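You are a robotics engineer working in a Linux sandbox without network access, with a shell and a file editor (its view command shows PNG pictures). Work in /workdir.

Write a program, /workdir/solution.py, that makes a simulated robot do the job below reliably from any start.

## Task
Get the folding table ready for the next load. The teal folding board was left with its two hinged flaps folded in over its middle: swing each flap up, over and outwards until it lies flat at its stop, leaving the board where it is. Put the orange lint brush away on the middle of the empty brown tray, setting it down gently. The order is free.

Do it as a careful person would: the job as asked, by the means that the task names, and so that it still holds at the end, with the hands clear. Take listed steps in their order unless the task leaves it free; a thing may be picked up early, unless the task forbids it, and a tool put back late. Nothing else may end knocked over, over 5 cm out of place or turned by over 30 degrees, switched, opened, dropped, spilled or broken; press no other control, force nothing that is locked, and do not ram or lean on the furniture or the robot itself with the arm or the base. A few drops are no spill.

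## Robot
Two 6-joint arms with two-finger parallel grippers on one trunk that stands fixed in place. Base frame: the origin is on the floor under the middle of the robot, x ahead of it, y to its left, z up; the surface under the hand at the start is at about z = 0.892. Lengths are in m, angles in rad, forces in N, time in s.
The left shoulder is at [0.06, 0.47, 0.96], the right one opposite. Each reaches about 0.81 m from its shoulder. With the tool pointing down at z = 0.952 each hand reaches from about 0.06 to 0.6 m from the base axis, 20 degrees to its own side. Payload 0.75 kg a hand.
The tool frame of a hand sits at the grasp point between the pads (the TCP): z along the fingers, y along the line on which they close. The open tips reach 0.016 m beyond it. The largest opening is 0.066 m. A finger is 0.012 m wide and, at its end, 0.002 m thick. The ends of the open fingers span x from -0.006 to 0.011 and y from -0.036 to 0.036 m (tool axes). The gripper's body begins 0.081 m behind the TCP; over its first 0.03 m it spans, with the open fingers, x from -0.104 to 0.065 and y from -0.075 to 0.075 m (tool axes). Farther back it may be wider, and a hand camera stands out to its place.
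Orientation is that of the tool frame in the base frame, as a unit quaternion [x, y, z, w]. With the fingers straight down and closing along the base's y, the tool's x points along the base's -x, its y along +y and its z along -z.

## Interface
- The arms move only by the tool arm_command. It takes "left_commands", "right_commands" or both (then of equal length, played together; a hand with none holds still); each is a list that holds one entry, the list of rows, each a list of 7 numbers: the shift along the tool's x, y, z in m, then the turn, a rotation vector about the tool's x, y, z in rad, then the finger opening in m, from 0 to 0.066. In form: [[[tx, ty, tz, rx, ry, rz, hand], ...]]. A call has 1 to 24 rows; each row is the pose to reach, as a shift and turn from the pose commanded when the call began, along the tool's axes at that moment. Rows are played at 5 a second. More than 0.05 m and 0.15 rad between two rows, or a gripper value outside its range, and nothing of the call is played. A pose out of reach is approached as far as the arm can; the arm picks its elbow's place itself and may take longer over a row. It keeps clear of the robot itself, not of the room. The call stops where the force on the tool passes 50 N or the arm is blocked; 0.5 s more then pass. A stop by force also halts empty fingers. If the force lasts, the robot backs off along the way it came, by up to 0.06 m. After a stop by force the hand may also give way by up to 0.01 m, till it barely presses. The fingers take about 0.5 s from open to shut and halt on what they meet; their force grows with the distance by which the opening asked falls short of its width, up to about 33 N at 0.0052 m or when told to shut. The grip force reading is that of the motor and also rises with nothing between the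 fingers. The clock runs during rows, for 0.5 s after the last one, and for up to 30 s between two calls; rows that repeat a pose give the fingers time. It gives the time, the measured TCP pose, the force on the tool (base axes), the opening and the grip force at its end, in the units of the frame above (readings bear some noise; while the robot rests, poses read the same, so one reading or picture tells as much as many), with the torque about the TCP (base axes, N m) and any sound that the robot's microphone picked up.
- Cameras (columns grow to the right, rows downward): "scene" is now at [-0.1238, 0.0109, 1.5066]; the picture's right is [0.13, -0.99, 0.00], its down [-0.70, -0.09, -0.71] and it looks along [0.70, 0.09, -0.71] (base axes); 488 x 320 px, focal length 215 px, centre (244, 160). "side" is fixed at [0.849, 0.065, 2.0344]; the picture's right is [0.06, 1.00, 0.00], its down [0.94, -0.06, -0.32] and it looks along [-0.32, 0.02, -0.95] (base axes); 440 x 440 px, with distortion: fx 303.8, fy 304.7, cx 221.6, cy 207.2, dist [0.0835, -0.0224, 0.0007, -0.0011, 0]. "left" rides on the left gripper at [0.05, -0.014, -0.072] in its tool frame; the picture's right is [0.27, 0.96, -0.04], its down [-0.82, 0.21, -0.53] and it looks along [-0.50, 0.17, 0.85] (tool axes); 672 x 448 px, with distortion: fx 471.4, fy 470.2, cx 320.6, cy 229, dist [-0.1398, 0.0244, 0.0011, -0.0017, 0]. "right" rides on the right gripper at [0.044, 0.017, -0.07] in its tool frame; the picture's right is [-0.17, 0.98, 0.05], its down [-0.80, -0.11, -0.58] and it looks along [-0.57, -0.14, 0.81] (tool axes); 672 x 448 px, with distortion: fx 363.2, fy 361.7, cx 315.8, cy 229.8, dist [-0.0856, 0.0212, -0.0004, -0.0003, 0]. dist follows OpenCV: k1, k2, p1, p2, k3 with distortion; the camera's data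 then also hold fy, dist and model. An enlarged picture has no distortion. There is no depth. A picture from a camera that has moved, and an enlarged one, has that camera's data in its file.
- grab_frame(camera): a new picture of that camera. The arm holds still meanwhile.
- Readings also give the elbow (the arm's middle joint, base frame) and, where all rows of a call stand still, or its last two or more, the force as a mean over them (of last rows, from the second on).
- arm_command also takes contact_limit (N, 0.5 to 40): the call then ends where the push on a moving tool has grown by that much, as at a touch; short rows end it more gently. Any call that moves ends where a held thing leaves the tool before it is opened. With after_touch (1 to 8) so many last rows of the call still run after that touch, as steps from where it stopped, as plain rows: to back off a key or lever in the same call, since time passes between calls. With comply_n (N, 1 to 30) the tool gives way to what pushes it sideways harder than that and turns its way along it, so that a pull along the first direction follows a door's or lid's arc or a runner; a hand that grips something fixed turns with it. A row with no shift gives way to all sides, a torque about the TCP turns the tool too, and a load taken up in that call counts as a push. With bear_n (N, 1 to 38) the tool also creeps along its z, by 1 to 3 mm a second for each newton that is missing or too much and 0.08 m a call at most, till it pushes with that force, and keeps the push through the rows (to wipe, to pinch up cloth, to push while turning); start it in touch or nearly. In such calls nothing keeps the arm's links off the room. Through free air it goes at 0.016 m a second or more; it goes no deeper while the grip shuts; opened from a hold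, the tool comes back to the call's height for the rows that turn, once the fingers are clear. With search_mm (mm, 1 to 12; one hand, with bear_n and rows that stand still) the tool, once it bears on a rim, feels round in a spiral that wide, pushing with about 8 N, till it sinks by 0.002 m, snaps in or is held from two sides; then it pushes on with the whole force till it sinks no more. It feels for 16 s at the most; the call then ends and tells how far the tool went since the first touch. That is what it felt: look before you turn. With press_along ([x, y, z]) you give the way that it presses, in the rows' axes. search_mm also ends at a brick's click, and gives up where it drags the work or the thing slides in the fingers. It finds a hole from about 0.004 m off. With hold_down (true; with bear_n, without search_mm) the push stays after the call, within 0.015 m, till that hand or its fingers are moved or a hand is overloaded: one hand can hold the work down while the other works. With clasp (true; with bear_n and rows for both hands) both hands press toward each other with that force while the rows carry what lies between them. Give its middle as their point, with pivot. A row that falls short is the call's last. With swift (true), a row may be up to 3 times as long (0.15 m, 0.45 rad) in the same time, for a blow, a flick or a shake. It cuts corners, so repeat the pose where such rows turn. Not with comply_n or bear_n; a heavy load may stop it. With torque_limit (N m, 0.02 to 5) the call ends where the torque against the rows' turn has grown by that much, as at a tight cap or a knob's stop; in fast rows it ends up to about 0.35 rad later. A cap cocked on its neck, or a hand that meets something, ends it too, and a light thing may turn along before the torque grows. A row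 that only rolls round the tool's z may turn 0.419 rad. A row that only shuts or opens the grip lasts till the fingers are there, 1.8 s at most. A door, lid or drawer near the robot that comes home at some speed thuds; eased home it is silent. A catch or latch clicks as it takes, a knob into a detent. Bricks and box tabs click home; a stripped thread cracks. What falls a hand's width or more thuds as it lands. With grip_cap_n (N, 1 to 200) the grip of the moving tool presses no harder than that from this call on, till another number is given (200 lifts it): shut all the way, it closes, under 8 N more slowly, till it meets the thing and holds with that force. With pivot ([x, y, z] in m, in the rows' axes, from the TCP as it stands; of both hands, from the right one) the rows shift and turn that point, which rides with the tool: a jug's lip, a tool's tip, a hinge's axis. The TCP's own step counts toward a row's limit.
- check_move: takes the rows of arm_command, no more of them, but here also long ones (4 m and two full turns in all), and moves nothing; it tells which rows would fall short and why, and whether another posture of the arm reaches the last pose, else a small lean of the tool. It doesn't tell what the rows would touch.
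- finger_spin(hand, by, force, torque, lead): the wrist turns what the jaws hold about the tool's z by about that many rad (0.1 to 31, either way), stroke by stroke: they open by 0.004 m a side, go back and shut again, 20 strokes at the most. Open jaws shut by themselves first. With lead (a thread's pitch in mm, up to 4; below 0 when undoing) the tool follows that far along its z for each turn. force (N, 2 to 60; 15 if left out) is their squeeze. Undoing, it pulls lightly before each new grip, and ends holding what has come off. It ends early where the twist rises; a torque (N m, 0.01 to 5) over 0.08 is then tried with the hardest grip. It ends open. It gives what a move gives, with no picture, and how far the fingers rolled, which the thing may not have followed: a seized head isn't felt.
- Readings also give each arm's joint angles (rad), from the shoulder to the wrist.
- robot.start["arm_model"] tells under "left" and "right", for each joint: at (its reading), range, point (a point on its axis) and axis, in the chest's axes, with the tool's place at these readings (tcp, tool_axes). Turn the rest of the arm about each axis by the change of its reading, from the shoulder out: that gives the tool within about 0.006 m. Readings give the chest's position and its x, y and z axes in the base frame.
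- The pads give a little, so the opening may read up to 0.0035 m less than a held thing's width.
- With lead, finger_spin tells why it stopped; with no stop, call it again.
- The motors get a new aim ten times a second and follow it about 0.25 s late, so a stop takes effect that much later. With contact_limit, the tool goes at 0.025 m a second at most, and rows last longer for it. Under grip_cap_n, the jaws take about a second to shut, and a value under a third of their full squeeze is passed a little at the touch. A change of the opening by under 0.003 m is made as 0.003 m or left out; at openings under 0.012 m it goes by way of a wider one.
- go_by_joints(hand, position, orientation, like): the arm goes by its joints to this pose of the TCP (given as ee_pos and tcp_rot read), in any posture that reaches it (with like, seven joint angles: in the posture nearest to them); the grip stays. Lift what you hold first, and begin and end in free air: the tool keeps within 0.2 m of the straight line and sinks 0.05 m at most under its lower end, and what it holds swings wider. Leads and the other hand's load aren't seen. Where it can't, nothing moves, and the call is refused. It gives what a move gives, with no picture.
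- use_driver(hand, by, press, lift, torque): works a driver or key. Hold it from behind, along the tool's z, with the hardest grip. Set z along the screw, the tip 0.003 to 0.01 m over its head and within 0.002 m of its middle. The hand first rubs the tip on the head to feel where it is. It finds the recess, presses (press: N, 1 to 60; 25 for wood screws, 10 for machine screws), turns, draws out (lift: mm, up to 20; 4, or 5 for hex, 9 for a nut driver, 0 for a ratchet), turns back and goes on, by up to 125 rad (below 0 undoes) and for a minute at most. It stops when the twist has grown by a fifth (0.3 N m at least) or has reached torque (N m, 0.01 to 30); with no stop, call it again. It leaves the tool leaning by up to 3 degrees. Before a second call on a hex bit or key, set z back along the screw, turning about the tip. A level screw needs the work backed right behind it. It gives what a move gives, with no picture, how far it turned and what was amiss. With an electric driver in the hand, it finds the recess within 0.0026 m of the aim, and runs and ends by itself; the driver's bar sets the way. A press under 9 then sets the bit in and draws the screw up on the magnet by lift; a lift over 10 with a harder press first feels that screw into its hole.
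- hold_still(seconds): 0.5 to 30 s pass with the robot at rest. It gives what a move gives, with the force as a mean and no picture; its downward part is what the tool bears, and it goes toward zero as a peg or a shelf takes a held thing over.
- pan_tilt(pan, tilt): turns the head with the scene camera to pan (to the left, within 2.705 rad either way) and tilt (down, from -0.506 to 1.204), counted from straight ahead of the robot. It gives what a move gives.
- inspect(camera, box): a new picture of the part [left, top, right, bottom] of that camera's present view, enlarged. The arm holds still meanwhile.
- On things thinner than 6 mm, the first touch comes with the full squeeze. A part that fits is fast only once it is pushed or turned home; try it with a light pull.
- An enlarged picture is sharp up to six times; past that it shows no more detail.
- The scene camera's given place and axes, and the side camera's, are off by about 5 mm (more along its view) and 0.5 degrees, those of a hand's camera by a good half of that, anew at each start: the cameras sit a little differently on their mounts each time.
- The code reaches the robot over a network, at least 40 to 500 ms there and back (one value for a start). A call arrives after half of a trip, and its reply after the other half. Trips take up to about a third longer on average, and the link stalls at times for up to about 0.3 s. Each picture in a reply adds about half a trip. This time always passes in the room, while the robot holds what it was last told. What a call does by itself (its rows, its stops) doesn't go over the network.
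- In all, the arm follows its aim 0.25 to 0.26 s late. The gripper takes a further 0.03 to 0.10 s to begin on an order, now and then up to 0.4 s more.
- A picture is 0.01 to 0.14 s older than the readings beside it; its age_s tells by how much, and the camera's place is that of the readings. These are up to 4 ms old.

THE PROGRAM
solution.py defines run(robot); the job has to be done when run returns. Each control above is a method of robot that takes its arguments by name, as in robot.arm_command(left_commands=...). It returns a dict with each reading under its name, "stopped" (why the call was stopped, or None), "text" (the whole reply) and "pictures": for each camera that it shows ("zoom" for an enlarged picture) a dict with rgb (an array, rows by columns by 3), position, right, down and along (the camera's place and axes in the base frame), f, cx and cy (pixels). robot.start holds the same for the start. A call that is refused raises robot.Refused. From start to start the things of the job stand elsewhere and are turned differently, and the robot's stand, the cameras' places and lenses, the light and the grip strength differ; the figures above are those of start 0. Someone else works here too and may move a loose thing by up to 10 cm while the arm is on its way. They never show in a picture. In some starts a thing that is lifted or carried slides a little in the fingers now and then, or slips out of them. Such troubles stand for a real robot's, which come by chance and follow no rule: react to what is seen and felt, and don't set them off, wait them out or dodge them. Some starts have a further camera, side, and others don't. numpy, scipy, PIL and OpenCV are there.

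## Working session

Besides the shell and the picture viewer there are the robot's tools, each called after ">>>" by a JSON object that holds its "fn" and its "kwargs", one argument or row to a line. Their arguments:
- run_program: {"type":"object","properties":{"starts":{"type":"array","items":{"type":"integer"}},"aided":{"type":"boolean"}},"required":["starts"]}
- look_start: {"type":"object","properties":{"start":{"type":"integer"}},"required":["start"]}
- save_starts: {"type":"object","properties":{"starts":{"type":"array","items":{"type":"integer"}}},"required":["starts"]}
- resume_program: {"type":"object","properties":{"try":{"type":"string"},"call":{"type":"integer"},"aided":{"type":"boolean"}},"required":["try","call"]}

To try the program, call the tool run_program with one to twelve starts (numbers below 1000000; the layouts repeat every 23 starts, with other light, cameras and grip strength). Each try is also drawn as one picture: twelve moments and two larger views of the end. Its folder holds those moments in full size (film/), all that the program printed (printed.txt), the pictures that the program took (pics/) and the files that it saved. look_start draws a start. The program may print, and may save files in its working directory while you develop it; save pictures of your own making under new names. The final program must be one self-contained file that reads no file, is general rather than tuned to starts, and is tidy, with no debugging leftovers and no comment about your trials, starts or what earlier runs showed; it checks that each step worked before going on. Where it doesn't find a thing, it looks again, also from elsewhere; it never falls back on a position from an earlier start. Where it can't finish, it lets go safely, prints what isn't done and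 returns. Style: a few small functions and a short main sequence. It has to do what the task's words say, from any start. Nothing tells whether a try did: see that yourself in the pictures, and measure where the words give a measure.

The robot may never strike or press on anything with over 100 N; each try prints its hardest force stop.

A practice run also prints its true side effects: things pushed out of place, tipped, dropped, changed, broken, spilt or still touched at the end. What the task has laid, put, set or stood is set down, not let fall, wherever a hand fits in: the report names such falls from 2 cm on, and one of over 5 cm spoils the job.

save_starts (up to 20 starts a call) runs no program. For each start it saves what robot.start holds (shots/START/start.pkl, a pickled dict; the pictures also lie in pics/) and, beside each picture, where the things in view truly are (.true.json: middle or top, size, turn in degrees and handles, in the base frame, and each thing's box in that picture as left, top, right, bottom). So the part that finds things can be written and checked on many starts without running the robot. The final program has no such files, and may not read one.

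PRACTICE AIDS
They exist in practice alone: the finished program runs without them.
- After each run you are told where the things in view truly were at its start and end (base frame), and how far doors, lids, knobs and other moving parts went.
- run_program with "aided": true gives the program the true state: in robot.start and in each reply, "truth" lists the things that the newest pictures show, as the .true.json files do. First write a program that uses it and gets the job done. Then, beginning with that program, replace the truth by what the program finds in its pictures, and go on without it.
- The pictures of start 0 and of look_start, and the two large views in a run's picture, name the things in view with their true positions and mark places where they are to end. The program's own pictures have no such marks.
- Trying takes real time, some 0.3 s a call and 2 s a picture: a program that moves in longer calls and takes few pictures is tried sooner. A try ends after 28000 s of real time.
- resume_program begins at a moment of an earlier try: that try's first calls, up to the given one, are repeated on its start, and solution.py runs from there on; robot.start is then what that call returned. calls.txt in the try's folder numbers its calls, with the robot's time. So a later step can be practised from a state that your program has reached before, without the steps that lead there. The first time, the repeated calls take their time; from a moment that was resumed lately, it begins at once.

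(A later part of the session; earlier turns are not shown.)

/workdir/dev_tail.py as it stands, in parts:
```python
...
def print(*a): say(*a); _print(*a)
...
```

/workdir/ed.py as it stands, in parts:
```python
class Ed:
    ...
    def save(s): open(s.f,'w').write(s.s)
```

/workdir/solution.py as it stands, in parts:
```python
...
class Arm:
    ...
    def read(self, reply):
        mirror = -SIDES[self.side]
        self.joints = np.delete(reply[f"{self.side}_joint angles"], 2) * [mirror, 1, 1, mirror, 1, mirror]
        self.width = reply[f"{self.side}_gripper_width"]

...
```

>>> {"fn": "run_program", "kwargs": {
  "starts": [865128,418227,702941,53386,931570,277419,640058,185733,799246,362084,524601,96815]
}}

```text
start 865128: the program ran to its end; ended at 247 s after 128 calls; force stops 0; side effects: none; picture: runs/054_start865128/film.png
truly, at the start (base frame, m): folding board right flap middle [0.835, -0.374, 0.97], turned to 140.8 degrees (shut 0.0, open 160.0); folding board left flap middle [0.838, -0.302, 0.952], turned to 160.0 degrees (shut 0.0, open 160.0); lint brush middle [0.49, -0.473, 0.928], turned -168.0 degrees; amenity tray middle [0.356, -0.79, 0.916], turned 134.0 degrees; sock pair middle [0.437, -0.142, 0.918]; face cloth middle [0.501, 0.279, 0.911], its own corners [[0.658, 0.145, 0.911], [0.638, 0.42, 0.911], [0.358, 0.405, 0.913], [0.378, 0.13, 0.911]], 100% lying open
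truly, at the end (base frame, m): folding board right flap middle [0.84, -0.474, 0.912], turned to -0.0 degrees (shut 0.0, open 160.0); folding board left flap middle [0.841, -0.158, 0.912], turned to -0.0 degrees (shut 0.0, open 160.0); lint brush middle [0.357, -0.794, 0.933], turned 134.0 degrees; amenity tray middle [0.356, -0.79, 0.916], turned 134.0 degrees; face cloth middle [0.501, 0.279, 0.911], its own corners [[0.658, 0.145, 0.911], [0.638, 0.42, 0.911], [0.358, 0.405, 0.913], [0.378, 0.13, 0.911]], 100% lying open
truly, parts that move: folding board right flap turns from 0 (shut) to 160 (open) degrees: 140.8 at the start, -0 to 140.8 on the way, -0 at the end; folding board left flap turns from 0 (shut) to 160 (open) degrees: 160 at the start, -0 to 160 on the way, -0 at the end

start 418227: the program ran to its end; ended at 296 s after 134 calls; force stops 0; side effects: none; picture: runs/054_start418227/film.png
truly, at the start (base frame, m): folding board right flap middle [0.81, 0.075, 0.858], turned to 140.8 degrees (shut 0.0, open 160.0); folding board left flap middle [0.814, 0.139, 0.841], turned to 160.0 degrees (shut 0.0, open 160.0); lint brush middle [0.508, -0.003, 0.82], turned 177.0 degrees; amenity tray middle [0.368, -0.271, 0.809], turned 68.0 degrees; sock pair middle [0.463, 0.284, 0.811]; sock pair middle [0.475, 0.42, 0.811]; room key card middle [0.542, -0.144, 0.803], turned -164.0 degrees
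truly, at the end (base frame, m): folding board right flap middle [0.806, -0.029, 0.806], turned to -0.0 degrees (shut 0.0, open 160.0); folding board left flap middle [0.821, 0.256, 0.806], turned to -0.0 degrees (shut 0.0, open 160.0); lint brush middle [0.37, -0.272, 0.824], turned -112.0 degrees; amenity tray middle [0.368, -0.271, 0.809], turned 68.0 degrees
truly, parts that move: folding board right flap turns from 0 (shut) to 160 (open) degrees: 140.8 at the start, -0 to 140.8 on the way, -0 at the end; folding board left flap turns from 0 (shut) to 160 (open) degrees: 160 at the start, -0 to 160 on the way, -0 at the end

start 702941: the program ran to its end; ended at 270 s after 120 calls; force stops 0; side effects: none; picture: runs/054_start702941/film.png
truly, at the start (base frame, m): folding board right flap middle [0.796, 0.099, 0.948], turned to 140.8 degrees (shut 0.0, open 160.0); folding board left flap middle [0.794, 0.167, 0.93], turned to 160.0 degrees (shut 0.0, open 160.0); lint brush middle [0.345, -0.009, 0.907], turned 109.0 degrees; amenity tray middle [0.348, -0.297, 0.896], turned 27.0 degrees; sock pair middle [0.392, 0.296, 0.899]; sock pair middle [0.392, 0.448, 0.899]; room key card middle [0.524, -0.205, 0.889], turned -145.0 degrees; room key card middle [0.575, -0.289, 0.889], turned -51.0 degrees; dosing cup middle [0.651, -0.149, 0.923], turned 41.0 degrees
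truly, at the end (base frame, m): folding board right flap middle [0.804, -0.009, 0.893], turned to -0.0 degrees (shut 0.0, open 160.0); folding board left flap middle [0.8, 0.293, 0.893], turned to -0.0 degrees (shut 0.0, open 160.0); lint brush middle [0.351, -0.297, 0.911], turned -153.0 degrees; amenity tray middle [0.348, -0.296, 0.896], turned 27.0 degrees; sock pair middle [0.392, 0.448, 0.899]; sock pair middle [0.388, 0.295, 0.899]; face cloth middle [0.425, 0.711, 0.892], its own corners [[0.587, 0.592, 0.892], [0.549, 0.858, 0.892], [0.277, 0.824, 0.894], [0.316, 0.558, 0.892]], 100% lying open
truly, parts that move: folding board right flap turns from 0 (shut) to 160 (open) degrees: 140.8 at the start, -0 to 140.8 on the way, -0 at the end; folding board left flap turns from 0 (shut) to 160 (open) degrees: 160 at the start, -0 to 160 on the way, -0 at the end

start 53386: the program ran to its end; ended at 207 s after 118 calls; force stops 0; side effects: none; picture: runs/054_start53386/film.png
truly, at the start (base frame, m): folding board right flap middle [0.804, -0.463, 0.985], turned to 140.8 degrees (shut 0.0, open 160.0); folding board left flap middle [0.809, -0.391, 0.967], turned to 160.0 degrees (shut 0.0, open 160.0); lint brush middle [0.406, -0.514, 0.941], turned -128.0 degrees; amenity tray middle [0.416, -0.763, 0.93], turned -104.0 degrees; sock pair middle [0.411, -0.217, 0.933]; face cloth middle [0.49, 0.205, 0.926], its own corners [[0.643, 0.065, 0.926], [0.632, 0.342, 0.926], [0.35, 0.337, 0.929], [0.361, 0.06, 0.926]], 100% lying open; sock pair middle [0.428, -0.061, 0.933]
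truly, at the end (base frame, m): folding board right flap middle [0.793, -0.573, 0.927], turned to -0.0 degrees (shut 0.0, open 160.0); folding board left flap middle [0.824, -0.256, 0.927], turned to -0.0 degrees (shut 0.0, open 160.0); lint brush middle [0.42, -0.765, 0.945], turned -104.0 degrees; amenity tray middle [0.416, -0.764, 0.93], turned -104.0 degrees; sock pair middle [0.393, -0.231, 0.933]
truly, parts that move: folding board right flap turns from 0 (shut) to 160 (open) degrees: 140.8 at the start, -0 to 140.8 on the way, -0 at the end; folding board left flap turns from 0 (shut) to 160 (open) degrees: 160 at the start, -0 to 160 on the way, -0 at the end

start 931570: the program ran to its end; ended at 289 s after 147 calls; force stops 0; side effects: none; picture: runs/054_start931570/film.png
truly, at the start (base frame, m): folding board right flap middle [0.815, 0.069, 0.852], turned to 140.8 degrees (shut 0.0, open 160.0); folding board left flap middle [0.813, 0.129, 0.837], turned to 160.0 degrees (shut 0.0, open 160.0); lint brush middle [0.442, -0.004, 0.819], turned 172.0 degrees; amenity tray middle [0.442, -0.182, 0.808], turned -172.0 degrees; sock pair middle [0.446, 0.243, 0.81]; sock pair middle [0.444, 0.381, 0.81]
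truly, at the end (base frame, m): folding board right flap middle [0.824, -0.031, 0.804], turned to -0.0 degrees (shut 0.0, open 160.0); folding board left flap middle [0.81, 0.232, 0.804], turned to -0.0 degrees (shut 0.0, open 160.0); lint brush middle [0.44, -0.182, 0.823], turned -172.0 degrees; amenity tray middle [0.442, -0.182, 0.808], turned -172.0 degrees
truly, parts that move: folding board right flap turns from 0 (shut) to 160 (open) degrees: 140.8 at the start, -0 to 140.8 on the way, -0 at the end; folding board left flap turns from 0 (shut) to 160 (open) degrees: 160 at the start, -0 to 160 on the way, -0 at the end
Trouble: the brush is no longer where it was.

start 277419: the program ran to its end; ended at 214 s after 123 calls; force stops 0; side effects: none; picture: runs/054_start277419/film.png
truly, at the start (base frame, m): folding board right flap middle [0.744, 0.114, 0.839], turned to 140.8 degrees (shut 0.0, open 160.0); folding board left flap middle [0.739, 0.171, 0.824], turned to 160.0 degrees (shut 0.0, open 160.0); lint brush middle [0.344, 0.007, 0.807], turned 167.0 degrees; amenity tray middle [0.419, -0.269, 0.796], turned 169.0 degrees; sock pair middle [0.372, 0.267, 0.798]; sock pair middle [0.364, 0.403, 0.798]; room key card middle [0.52, -0.13, 0.79], turned -95.0 degrees
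truly, at the end (base frame, m): folding board right flap middle [0.755, 0.023, 0.793], turned to -0.0 degrees (shut 0.0, open 160.0); folding board left flap middle [0.736, 0.276, 0.793], turned to -0.0 degrees (shut 0.0, open 160.0); lint brush middle [0.42, -0.27, 0.81], turned 169.0 degrees; amenity tray middle [0.42, -0.269, 0.796], turned 169.0 degrees
truly, parts that move: folding board right flap turns from 0 (shut) to 160 (open) degrees: 140.8 at the start, -0 to 140.8 on the way, -0 at the end; folding board left flap turns from 0 (shut) to 160 (open) degrees: 160 at the start, -0 to 160 on the way, -0 at the end
Trouble: it found no way there; nothing moved.

start 640058: the program ran to its end; ended at 252 s after 135 calls; force stops 0; side effects: none; picture: runs/054_start640058/film.png
truly, at the start (base frame, m): folding board right flap middle [0.799, 0.021, 0.861], turned to 140.8 degrees (shut 0.0, open 160.0); folding board left flap middle [0.799, 0.084, 0.844], turned to 160.0 degrees (shut 0.0, open 160.0); lint brush middle [0.395, 0.011, 0.824], turned -158.0 degrees; amenity tray middle [0.401, -0.274, 0.813], turned -162.0 degrees; sock pair middle [0.439, 0.214, 0.815]; sock pair middle [0.444, 0.352, 0.815]; room key card middle [0.585, -0.167, 0.807], turned -125.0 degrees
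truly, at the end (base frame, m): folding board right flap middle [0.802, -0.083, 0.81], turned to -0.0 degrees (shut 0.0, open 160.0); folding board left flap middle [0.802, 0.196, 0.81], turned to -0.0 degrees (shut 0.0, open 160.0); lint brush middle [0.403, -0.275, 0.828], turned -162.0 degrees; amenity tray middle [0.403, -0.273, 0.813], turned -162.0 degrees
truly, parts that move: folding board right flap turns from 0 (shut) to 160 (open) degrees: 140.8 at the start, -0 to 140.8 on the way, -0 at the end; folding board left flap turns from 0 (shut) to 160 (open) degrees: 160 at the start, -0 to 160 on the way, -0 at the end

start 185733: the program ran to its end; ended at 257 s after 135 calls; force stops 0; side effects: none; picture: runs/054_start185733/film.png
truly, at the start (base frame, m): folding board right flap middle [0.836, 0.083, 0.863], turned to 140.8 degrees (shut 0.0, open 160.0); folding board left flap middle [0.831, 0.147, 0.846], turned to 160.0 degrees (shut 0.0, open 160.0); lint brush middle [0.451, 0.069, 0.825], turned 49.0 degrees; amenity tray middle [0.475, -0.246, 0.814], turned 108.0 degrees; sock pair middle [0.459, 0.246, 0.816]; sock pair middle [0.453, 0.384, 0.816]; room key card middle [0.616, -0.201, 0.808], turned -126.0 degrees
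truly, at the end (base frame, m): folding board right flap middle [0.845, -0.02, 0.811], turned to -0.0 degrees (shut 0.0, open 160.0); folding board left flap middle [0.823, 0.262, 0.811], turned to -0.0 degrees (shut 0.0, open 160.0); lint brush middle [0.479, -0.245, 0.829], turned -72.0 degrees; amenity tray middle [0.475, -0.246, 0.814], turned 108.0 degrees
truly, parts that move: folding board right flap turns from 0 (shut) to 160 (open) degrees: 140.8 at the start, -0 to 140.8 on the way, -0 at the end; folding board left flap turns from 0 (shut) to 160 (open) degrees: 160 at the start, -0 to 160 on the way, -0 at the end

start 799246: the program ran to its end; ended at 286 s after 168 calls; force stops 0; side effects: none; picture: runs/054_start799246/film.png
truly, at the start (base frame, m): folding board right flap middle [0.837, 0.045, 0.881], turned to 140.8 degrees (shut 0.0, open 160.0); folding board left flap middle [0.844, 0.106, 0.866], turned to 160.0 degrees (shut 0.0, open 160.0); lint brush middle [0.471, 0.151, 0.846], turned 157.0 degrees; amenity tray middle [0.389, -0.246, 0.835], turned -151.0 degrees; sock pair middle [0.489, 0.274, 0.837]; room key card middle [0.618, -0.212, 0.829], turned -111.0 degrees; dosing cup middle [0.691, -0.142, 0.865], turned 100.0 degrees; sock pair middle [0.507, 0.414, 0.837]; room key card middle [0.648, -0.315, 0.829], turned -88.0 degrees
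truly, at the end (base frame, m): folding board right flap middle [0.828, -0.054, 0.832], turned to -0.0 degrees (shut 0.0, open 160.0); folding board left flap middle [0.857, 0.215, 0.832], turned to -0.0 degrees (shut 0.0, open 160.0); lint brush middle [0.39, -0.246, 0.85], turned -151.0 degrees; amenity tray middle [0.39, -0.246, 0.835], turned -151.0 degrees
truly, parts that move: folding board right flap turns from 0 (shut) to 160 (open) degrees: 140.8 at the start, -0 to 140.8 on the way, -0 at the end; folding board left flap turns from 0 (shut) to 160 (open) degrees: 160 at the start, -0 to 160 on the way, -0 at the end

start 362084: the program ran to its end; ended at 271 s after 143 calls; force stops 0; side effects: none; picture: runs/054_start362084/film.png
truly, at the start (base frame, m): folding board right flap middle [0.81, 0.075, 0.858], turned to 140.8 degrees (shut 0.0, open 160.0); folding board left flap middle [0.814, 0.14, 0.841], turned to 160.0 degrees (shut 0.0, open 160.0); lint brush middle [0.508, -0.003, 0.82], turned 177.0 degrees; amenity tray middle [0.368, -0.271, 0.809], turned 68.0 degrees; sock pair middle [0.463, 0.284, 0.811]; sock pair middle [0.475, 0.42, 0.811]; room key card middle [0.542, -0.144, 0.803], turned -164.0 degrees
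truly, at the end (base frame, m): folding board right flap middle [0.814, -0.035, 0.806], turned to -0.0 degrees (shut 0.0, open 160.0); folding board left flap middle [0.822, 0.25, 0.806], turned to -0.0 degrees (shut 0.0, open 160.0); lint brush middle [0.368, -0.268, 0.824], turned -112.0 degrees; amenity tray middle [0.369, -0.27, 0.809], turned 67.0 degrees
truly, parts that move: folding board right flap turns from 0 (shut) to 160 (open) degrees: 140.8 at the start, -0 to 140.8 on the way, -0 at the end; folding board left flap turns from 0 (shut) to 160 (open) degrees: 160 at the start, -0 to 160 on the way, -0 at the end
Trouble: the brush is no longer where it was.

start 524601: the program ran to its end; ended at 316 s after 189 calls; force stops 0; side effects: none; picture: runs/054_start524601/film.png
truly, at the start (base frame, m): folding board right flap middle [0.814, -0.004, 0.881], turned to 140.8 degrees (shut 0.0, open 160.0); folding board left flap middle [0.821, 0.056, 0.866], turned to 160.0 degrees (shut 0.0, open 160.0); lint brush middle [0.516, 0.093, 0.847], turned -3.0 degrees; amenity tray middle [0.386, -0.266, 0.836], turned 62.0 degrees; sock pair middle [0.468, 0.228, 0.838]; room key card middle [0.546, -0.235, 0.83], turned -105.0 degrees; sock pair middle [0.488, 0.368, 0.838]; room key card middle [0.602, -0.313, 0.83], turned -40.0 degrees
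truly, at the end (base frame, m): folding board right flap middle [0.811, -0.104, 0.832], turned to -0.0 degrees (shut 0.0, open 160.0); folding board left flap middle [0.838, 0.163, 0.832], turned to -0.0 degrees (shut 0.0, open 160.0); lint brush middle [0.386, -0.267, 0.852], turned 63.0 degrees; amenity tray middle [0.386, -0.266, 0.836], turned 62.0 degrees
truly, parts that move: folding board right flap turns from 0 (shut) to 160 (open) degrees: 140.8 at the start, -0 to 140.8 on the way, -0 at the end; folding board left flap turns from 0 (shut) to 160 (open) degrees: 160 at the start, -0 to 160 on the way, -0 at the end
Trouble: the right arm fell short (stopped in row 14 (right hand): the held thing left the tool; the commanded pose is now the measured one).
Trouble: it found no way there; nothing moved.

start 96815: the program ran to its end; ended at 321 s after 166 calls; force stops 0; side effects: none; picture: runs/054_start96815/film.png
truly, at the start (base frame, m): folding board right flap middle [0.836, 0.084, 0.863], turned to 140.8 degrees (shut 0.0, open 160.0); folding board left flap middle [0.831, 0.147, 0.846], turned to 160.0 degrees (shut 0.0, open 160.0); lint brush middle [0.451, 0.069, 0.825], turned 49.0 degrees; amenity tray middle [0.475, -0.246, 0.814], turned 108.0 degrees; sock pair middle [0.459, 0.246, 0.816]; sock pair middle [0.453, 0.384, 0.816]
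truly, at the end (base frame, m): folding board right flap middle [0.845, -0.02, 0.811], turned to -0.0 degrees (shut 0.0, open 160.0); folding board left flap middle [0.824, 0.262, 0.811], turned to -0.0 degrees (shut 0.0, open 160.0); lint brush middle [0.484, -0.245, 0.829], turned -72.0 degrees; amenity tray middle [0.478, -0.244, 0.814], turned 108.0 degrees
truly, parts that move: folding board right flap turns from 0 (shut) to 160 (open) degrees: 140.8 at the start, -0 to 140.8 on the way, -0 at the end; folding board left flap turns from 0 (shut) to 160 (open) degrees: 160 at the start, -0 to 160 on the way, -0 at the end
Trouble: the right arm fell short (stopped in row 4 (right hand): the held thing left the tool; the commanded pose is now the measured one).
Trouble: the brush is no longer where it was.
```

```bash
cd /workdir && for s in 277419 524601; do echo "== $s"; cat runs/054_start$s/calls.txt | awk '{printf "%s:%s%s ", $1, ($4=="arm_command"?"A":$4=="go_by_joints"?"J":$4=="grab_frame"?"g":$4=="inspect"?"i":$4), ($4=="go_by_joints"?sprintf("(%.1f%s)", $2-p, $5):""); p=$2}' | sed -E 's/[0-9]+:([Agi]) /\1/g'; echo; done
python3 - <<'EOF'
from PIL import Image, ImageDraw
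import glob
S = [865128, 418227, 702941, 53386, 931570, 277419, 640058, 185733, 799246, 362084, 524601, 96815]
W, H = 480, 270
M = Image.new('RGB', (3 * W, 4 * H))
for i, s in enumerate(S):
    im = Image.open(sorted(glob.glob(f'runs/054_start{s}/film/*.png'))[-1]).convert('RGB'); w, h = im.size
    im = im.crop((int(.14 * w), int(.17 * h), int(.86 * w), int(.79 * h))).resize((W, H), Image.LANCZOS)
    ImageDraw.Draw(im).text((4, 4), str(s), fill=(255, 255, 0))
    M.paste(im, (i % 3 * W, i // 3 * H))
M.save('v/ends054.png')
EOF
```

```text
== 277419
A2:J(1.4) A4:J(2.0) giiAAgAgAgA16:J(2.0) AAgAgAgA25:J(1.8) 26:J(1.6) 27:J(0.8) gigiAAAAgAgAAAAAgAgAgAgigAAAAA58:J(0.8) A60:J(1.5) gigi65:J(1.4) 66:J(0.8) gii70:J(0.8) 71:J(0.8) giAAAgiAAAAAAAAA88:J(2.0) 89:J(0.8) giAAAAgiAAAAAAAAAAA109:J(2.0) 110:J(0.8) gi113:J(1.6) 114:J(0.8) gigi119:J(1.1) 120:J(0.8) 121:J(0.8) 122:J(0.7) 
== 524601
A2:J(1.7) A4:J(1.7) giiAAgAgAgA16:J(1.8) AAgAgAgA25:J(1.5) 26:J(1.5) 27:J(0.7) gigiAAAgAgAAAAAgAgAgAAAAAAAA56:J(1.9) 57:J(0.8) gigiAAAgAgAAAAAgAgA77:J(0.8) A79:J(1.8) gigiAAAgAgAAAAAgAgAgAgigAAAAA109:J(0.8) A111:J(1.5) gigi116:J(1.1) 117:J(0.8) gii121:J(0.8) 122:J(0.8) giAAAgiAAAAAA136:J(2.1) 137:J(0.7) giAAAAgiAAAAAAA153:J(0.7) A155:J(0.8) A157:J(2.7) giAAAgiAAAAAAAAAA175:J(2.4) 176:J(0.8) gi179:J(1.6) 180:J(0.7) gigi185:J(1.2) 186:J(0.7) 187:J(0.8) 188:J(0.7) 
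```

View /workdir/v/ends054.png

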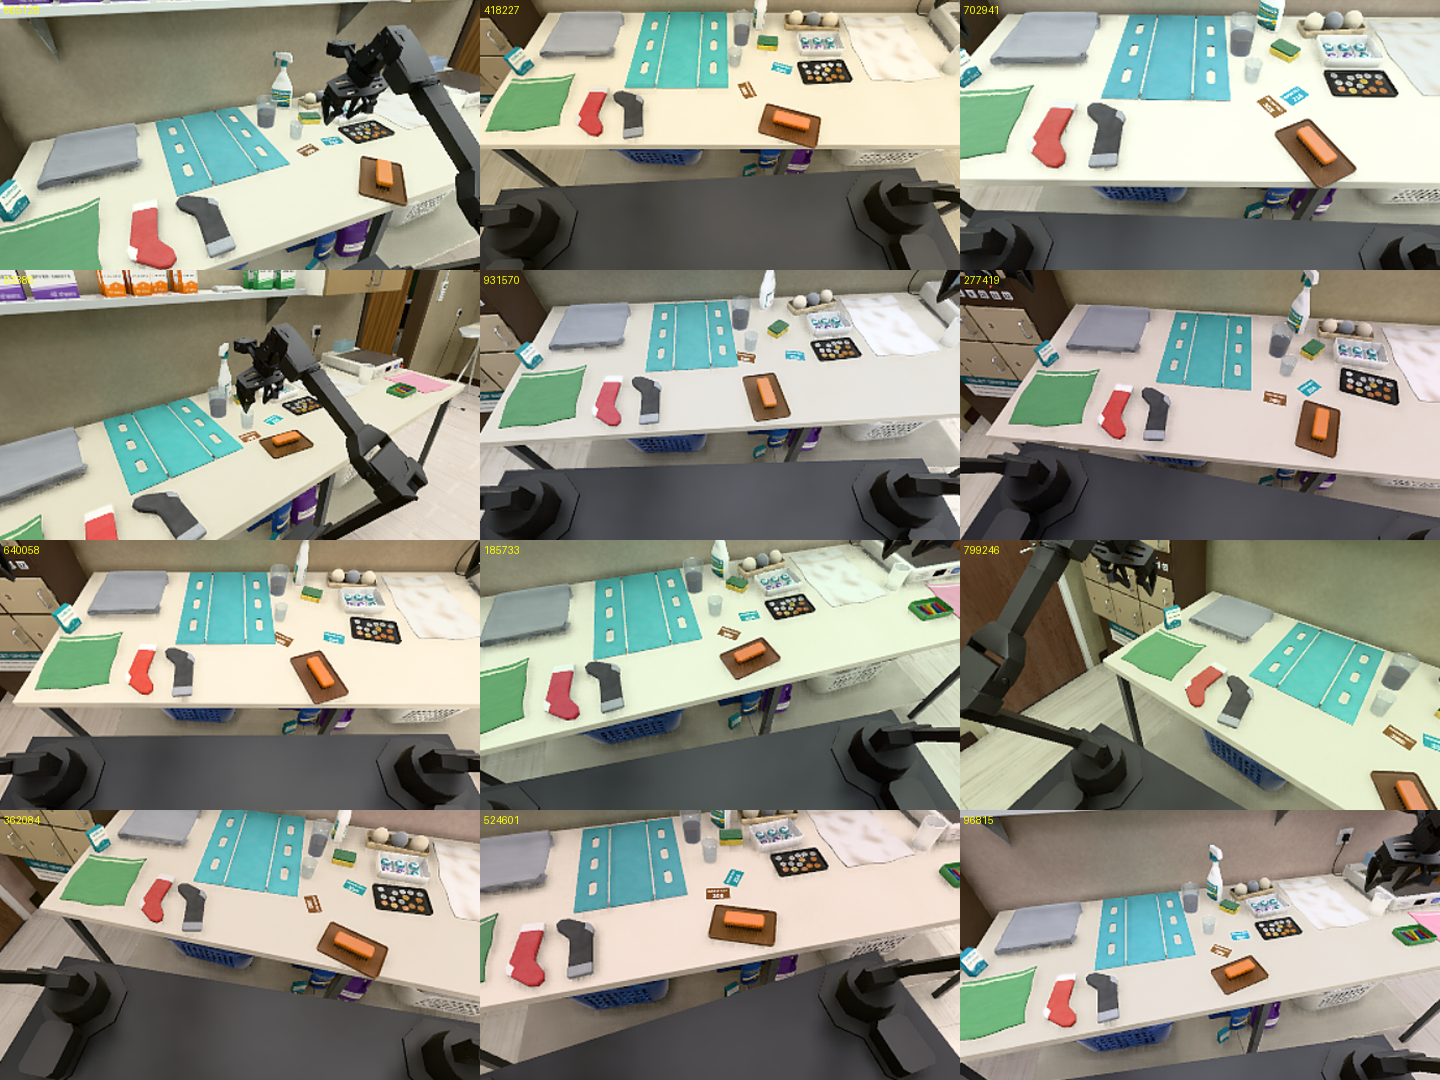

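```bash
cd /workdir && cmp solution.py runs/054_start96815/solution.py && echo "solution.py is the version just run"; grep -n "#" solution.py | cut -c1-135; python3 - <<'EOF'
import ast, re
s = open('/workdir/solution.py').read(); t = ast.parse(s)
names = [n.name for n in ast.walk(t) if isinstance(n, (ast.FunctionDef, ast.ClassDef))] + [x.id for n in t.body if isinstance(n, ast.Assign) for x in ast.walk(n.targets[0]) if isinstance(x, ast.Name)]
print('unused:', [n for n in names if len(re.findall(r'\b%s\b' % n, s)) < 2])
EOF
```

```text
solution.py is the version just run
22:# The arm (m, rad). Joints: waist, shoulder, elbow, forearm roll, wrist bend, tool roll.
26:# Likely errors: of each camera's place, then of the head camera's direction or of the arm's joint readings.
30:# The gripper, in tool axes (m).
38:# The board, in units of the distance between its hinges.
41:# Flap angles (rad) count from flat and open; at BALANCED a flap's weight is over its hinge.
44:# The brush and the tray, in units of their lengths.
47:# The height (m) at which the fingers clear the other things that lie about near the board.
50:# Handling (m): the way in along the fingers, a carry's height, a slide in the grip, the brush's leeway on the tray.
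52:# The room that the fingers leave a flap while leading it, and while going on.
54:# Where the finger that bears a flap has its tip, from the near outer corner: along the board and toward the hinge.
57:# How far a cup may be slid, and how far its rim may stand over a flap's place: freely, and to be eased off by the flap.
59:# How far the board's near end may shift before it is slid back: toward the things in front of it, and any other way.
68:# ---------------------------------------------------------------- shapes
109:    left: float = FOLDED  # the board's flaps
111:    shade: float = 0.0  # how far up from its bristles the brush is too dark to look orange
112:    pitch: float = 0.0  # of a brush with one end up on something
160:# ---------------------------------------------------------------- seeing
180:        # Overexposure shows on the black fingers; it turns orange toward yellow and makes teal pale.
350:# ---------------------------------------------------------------- planning
591:# ---------------------------------------------------------------- the robot
679:        # A resting arm is sent there anew as well, because a stop of either arm changes the commanded poses.
746:# ---------------------------------------------------------------- the job
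817:    rays = rays[(rays @ sides[:, :2].T + sides[:, 2]).max(axis=1) > -0.01]  # not the edges of the fingers' shadow
unused: ['run']
```

```bash
cd /workdir && for d in runs/054_*; do echo "${d##*start} $(awk '{printf "%s", ($4=="arm_command"?"A":$4=="go_by_joints"?"J":$4=="grab_frame"?"g":$4=="inspect"?"i":"p")}' $d/calls.txt | tail -c 42)"; done
```

```text
185733 iAAAAAAAJAJgiAAAgiAAAAAAAAAAJJgiJJgigiJJJJ
277419 AAAAAAAJJgiAAAAgiAAAAAAAAAAAJJgiJJgigiJJJJ
362084 AAAAAAAAAJJgiAAAgiAAAAAAAAAAJJgiJJgigiJJJJ
418227 AAAAAAAAAJJgiAAAgiAAAAAAAAAAJJgiJJgigiJJJJ
524601 AAAAAAJAJAJgiAAAgiAAAAAAAAAAJJgiJJgigiJJJJ
53386 AAAAAAAAJAJgiAAAgiAAAAAAAAAJAJgiJJgigiJJJJ
640058 iAAAAAAAJAJgiAAAgiAAAAAAAAAAJJgiJJgigiJJJJ
702941 AAAAAAAAAJJgiAAAgiAAAAAAAAAAJJgiJJgigiJJJJ
799246 iAAAAAAAJAJgiAAAgiAAAAAAAAAAJJgiJJgigiJJJJ
865128 JgiAAAgiAAAAAAAAAJAJgiAAAAAAAJgiJJgigiJJJJ
931570 AAAAAAAJAJgiAAAAgiAAAAAAAAAAJJgiJJgigiJJJJ
96815 iAAAAAAAJAJgiAAAgiAAAAAAAAAAJJgiJJgigiJJJJ
```

```bash
cd /workdir && cmp solution.py runs/054_start96815/solution.py && echo "solution.py is the version last run"
```

```text
solution.py is the version last run
```

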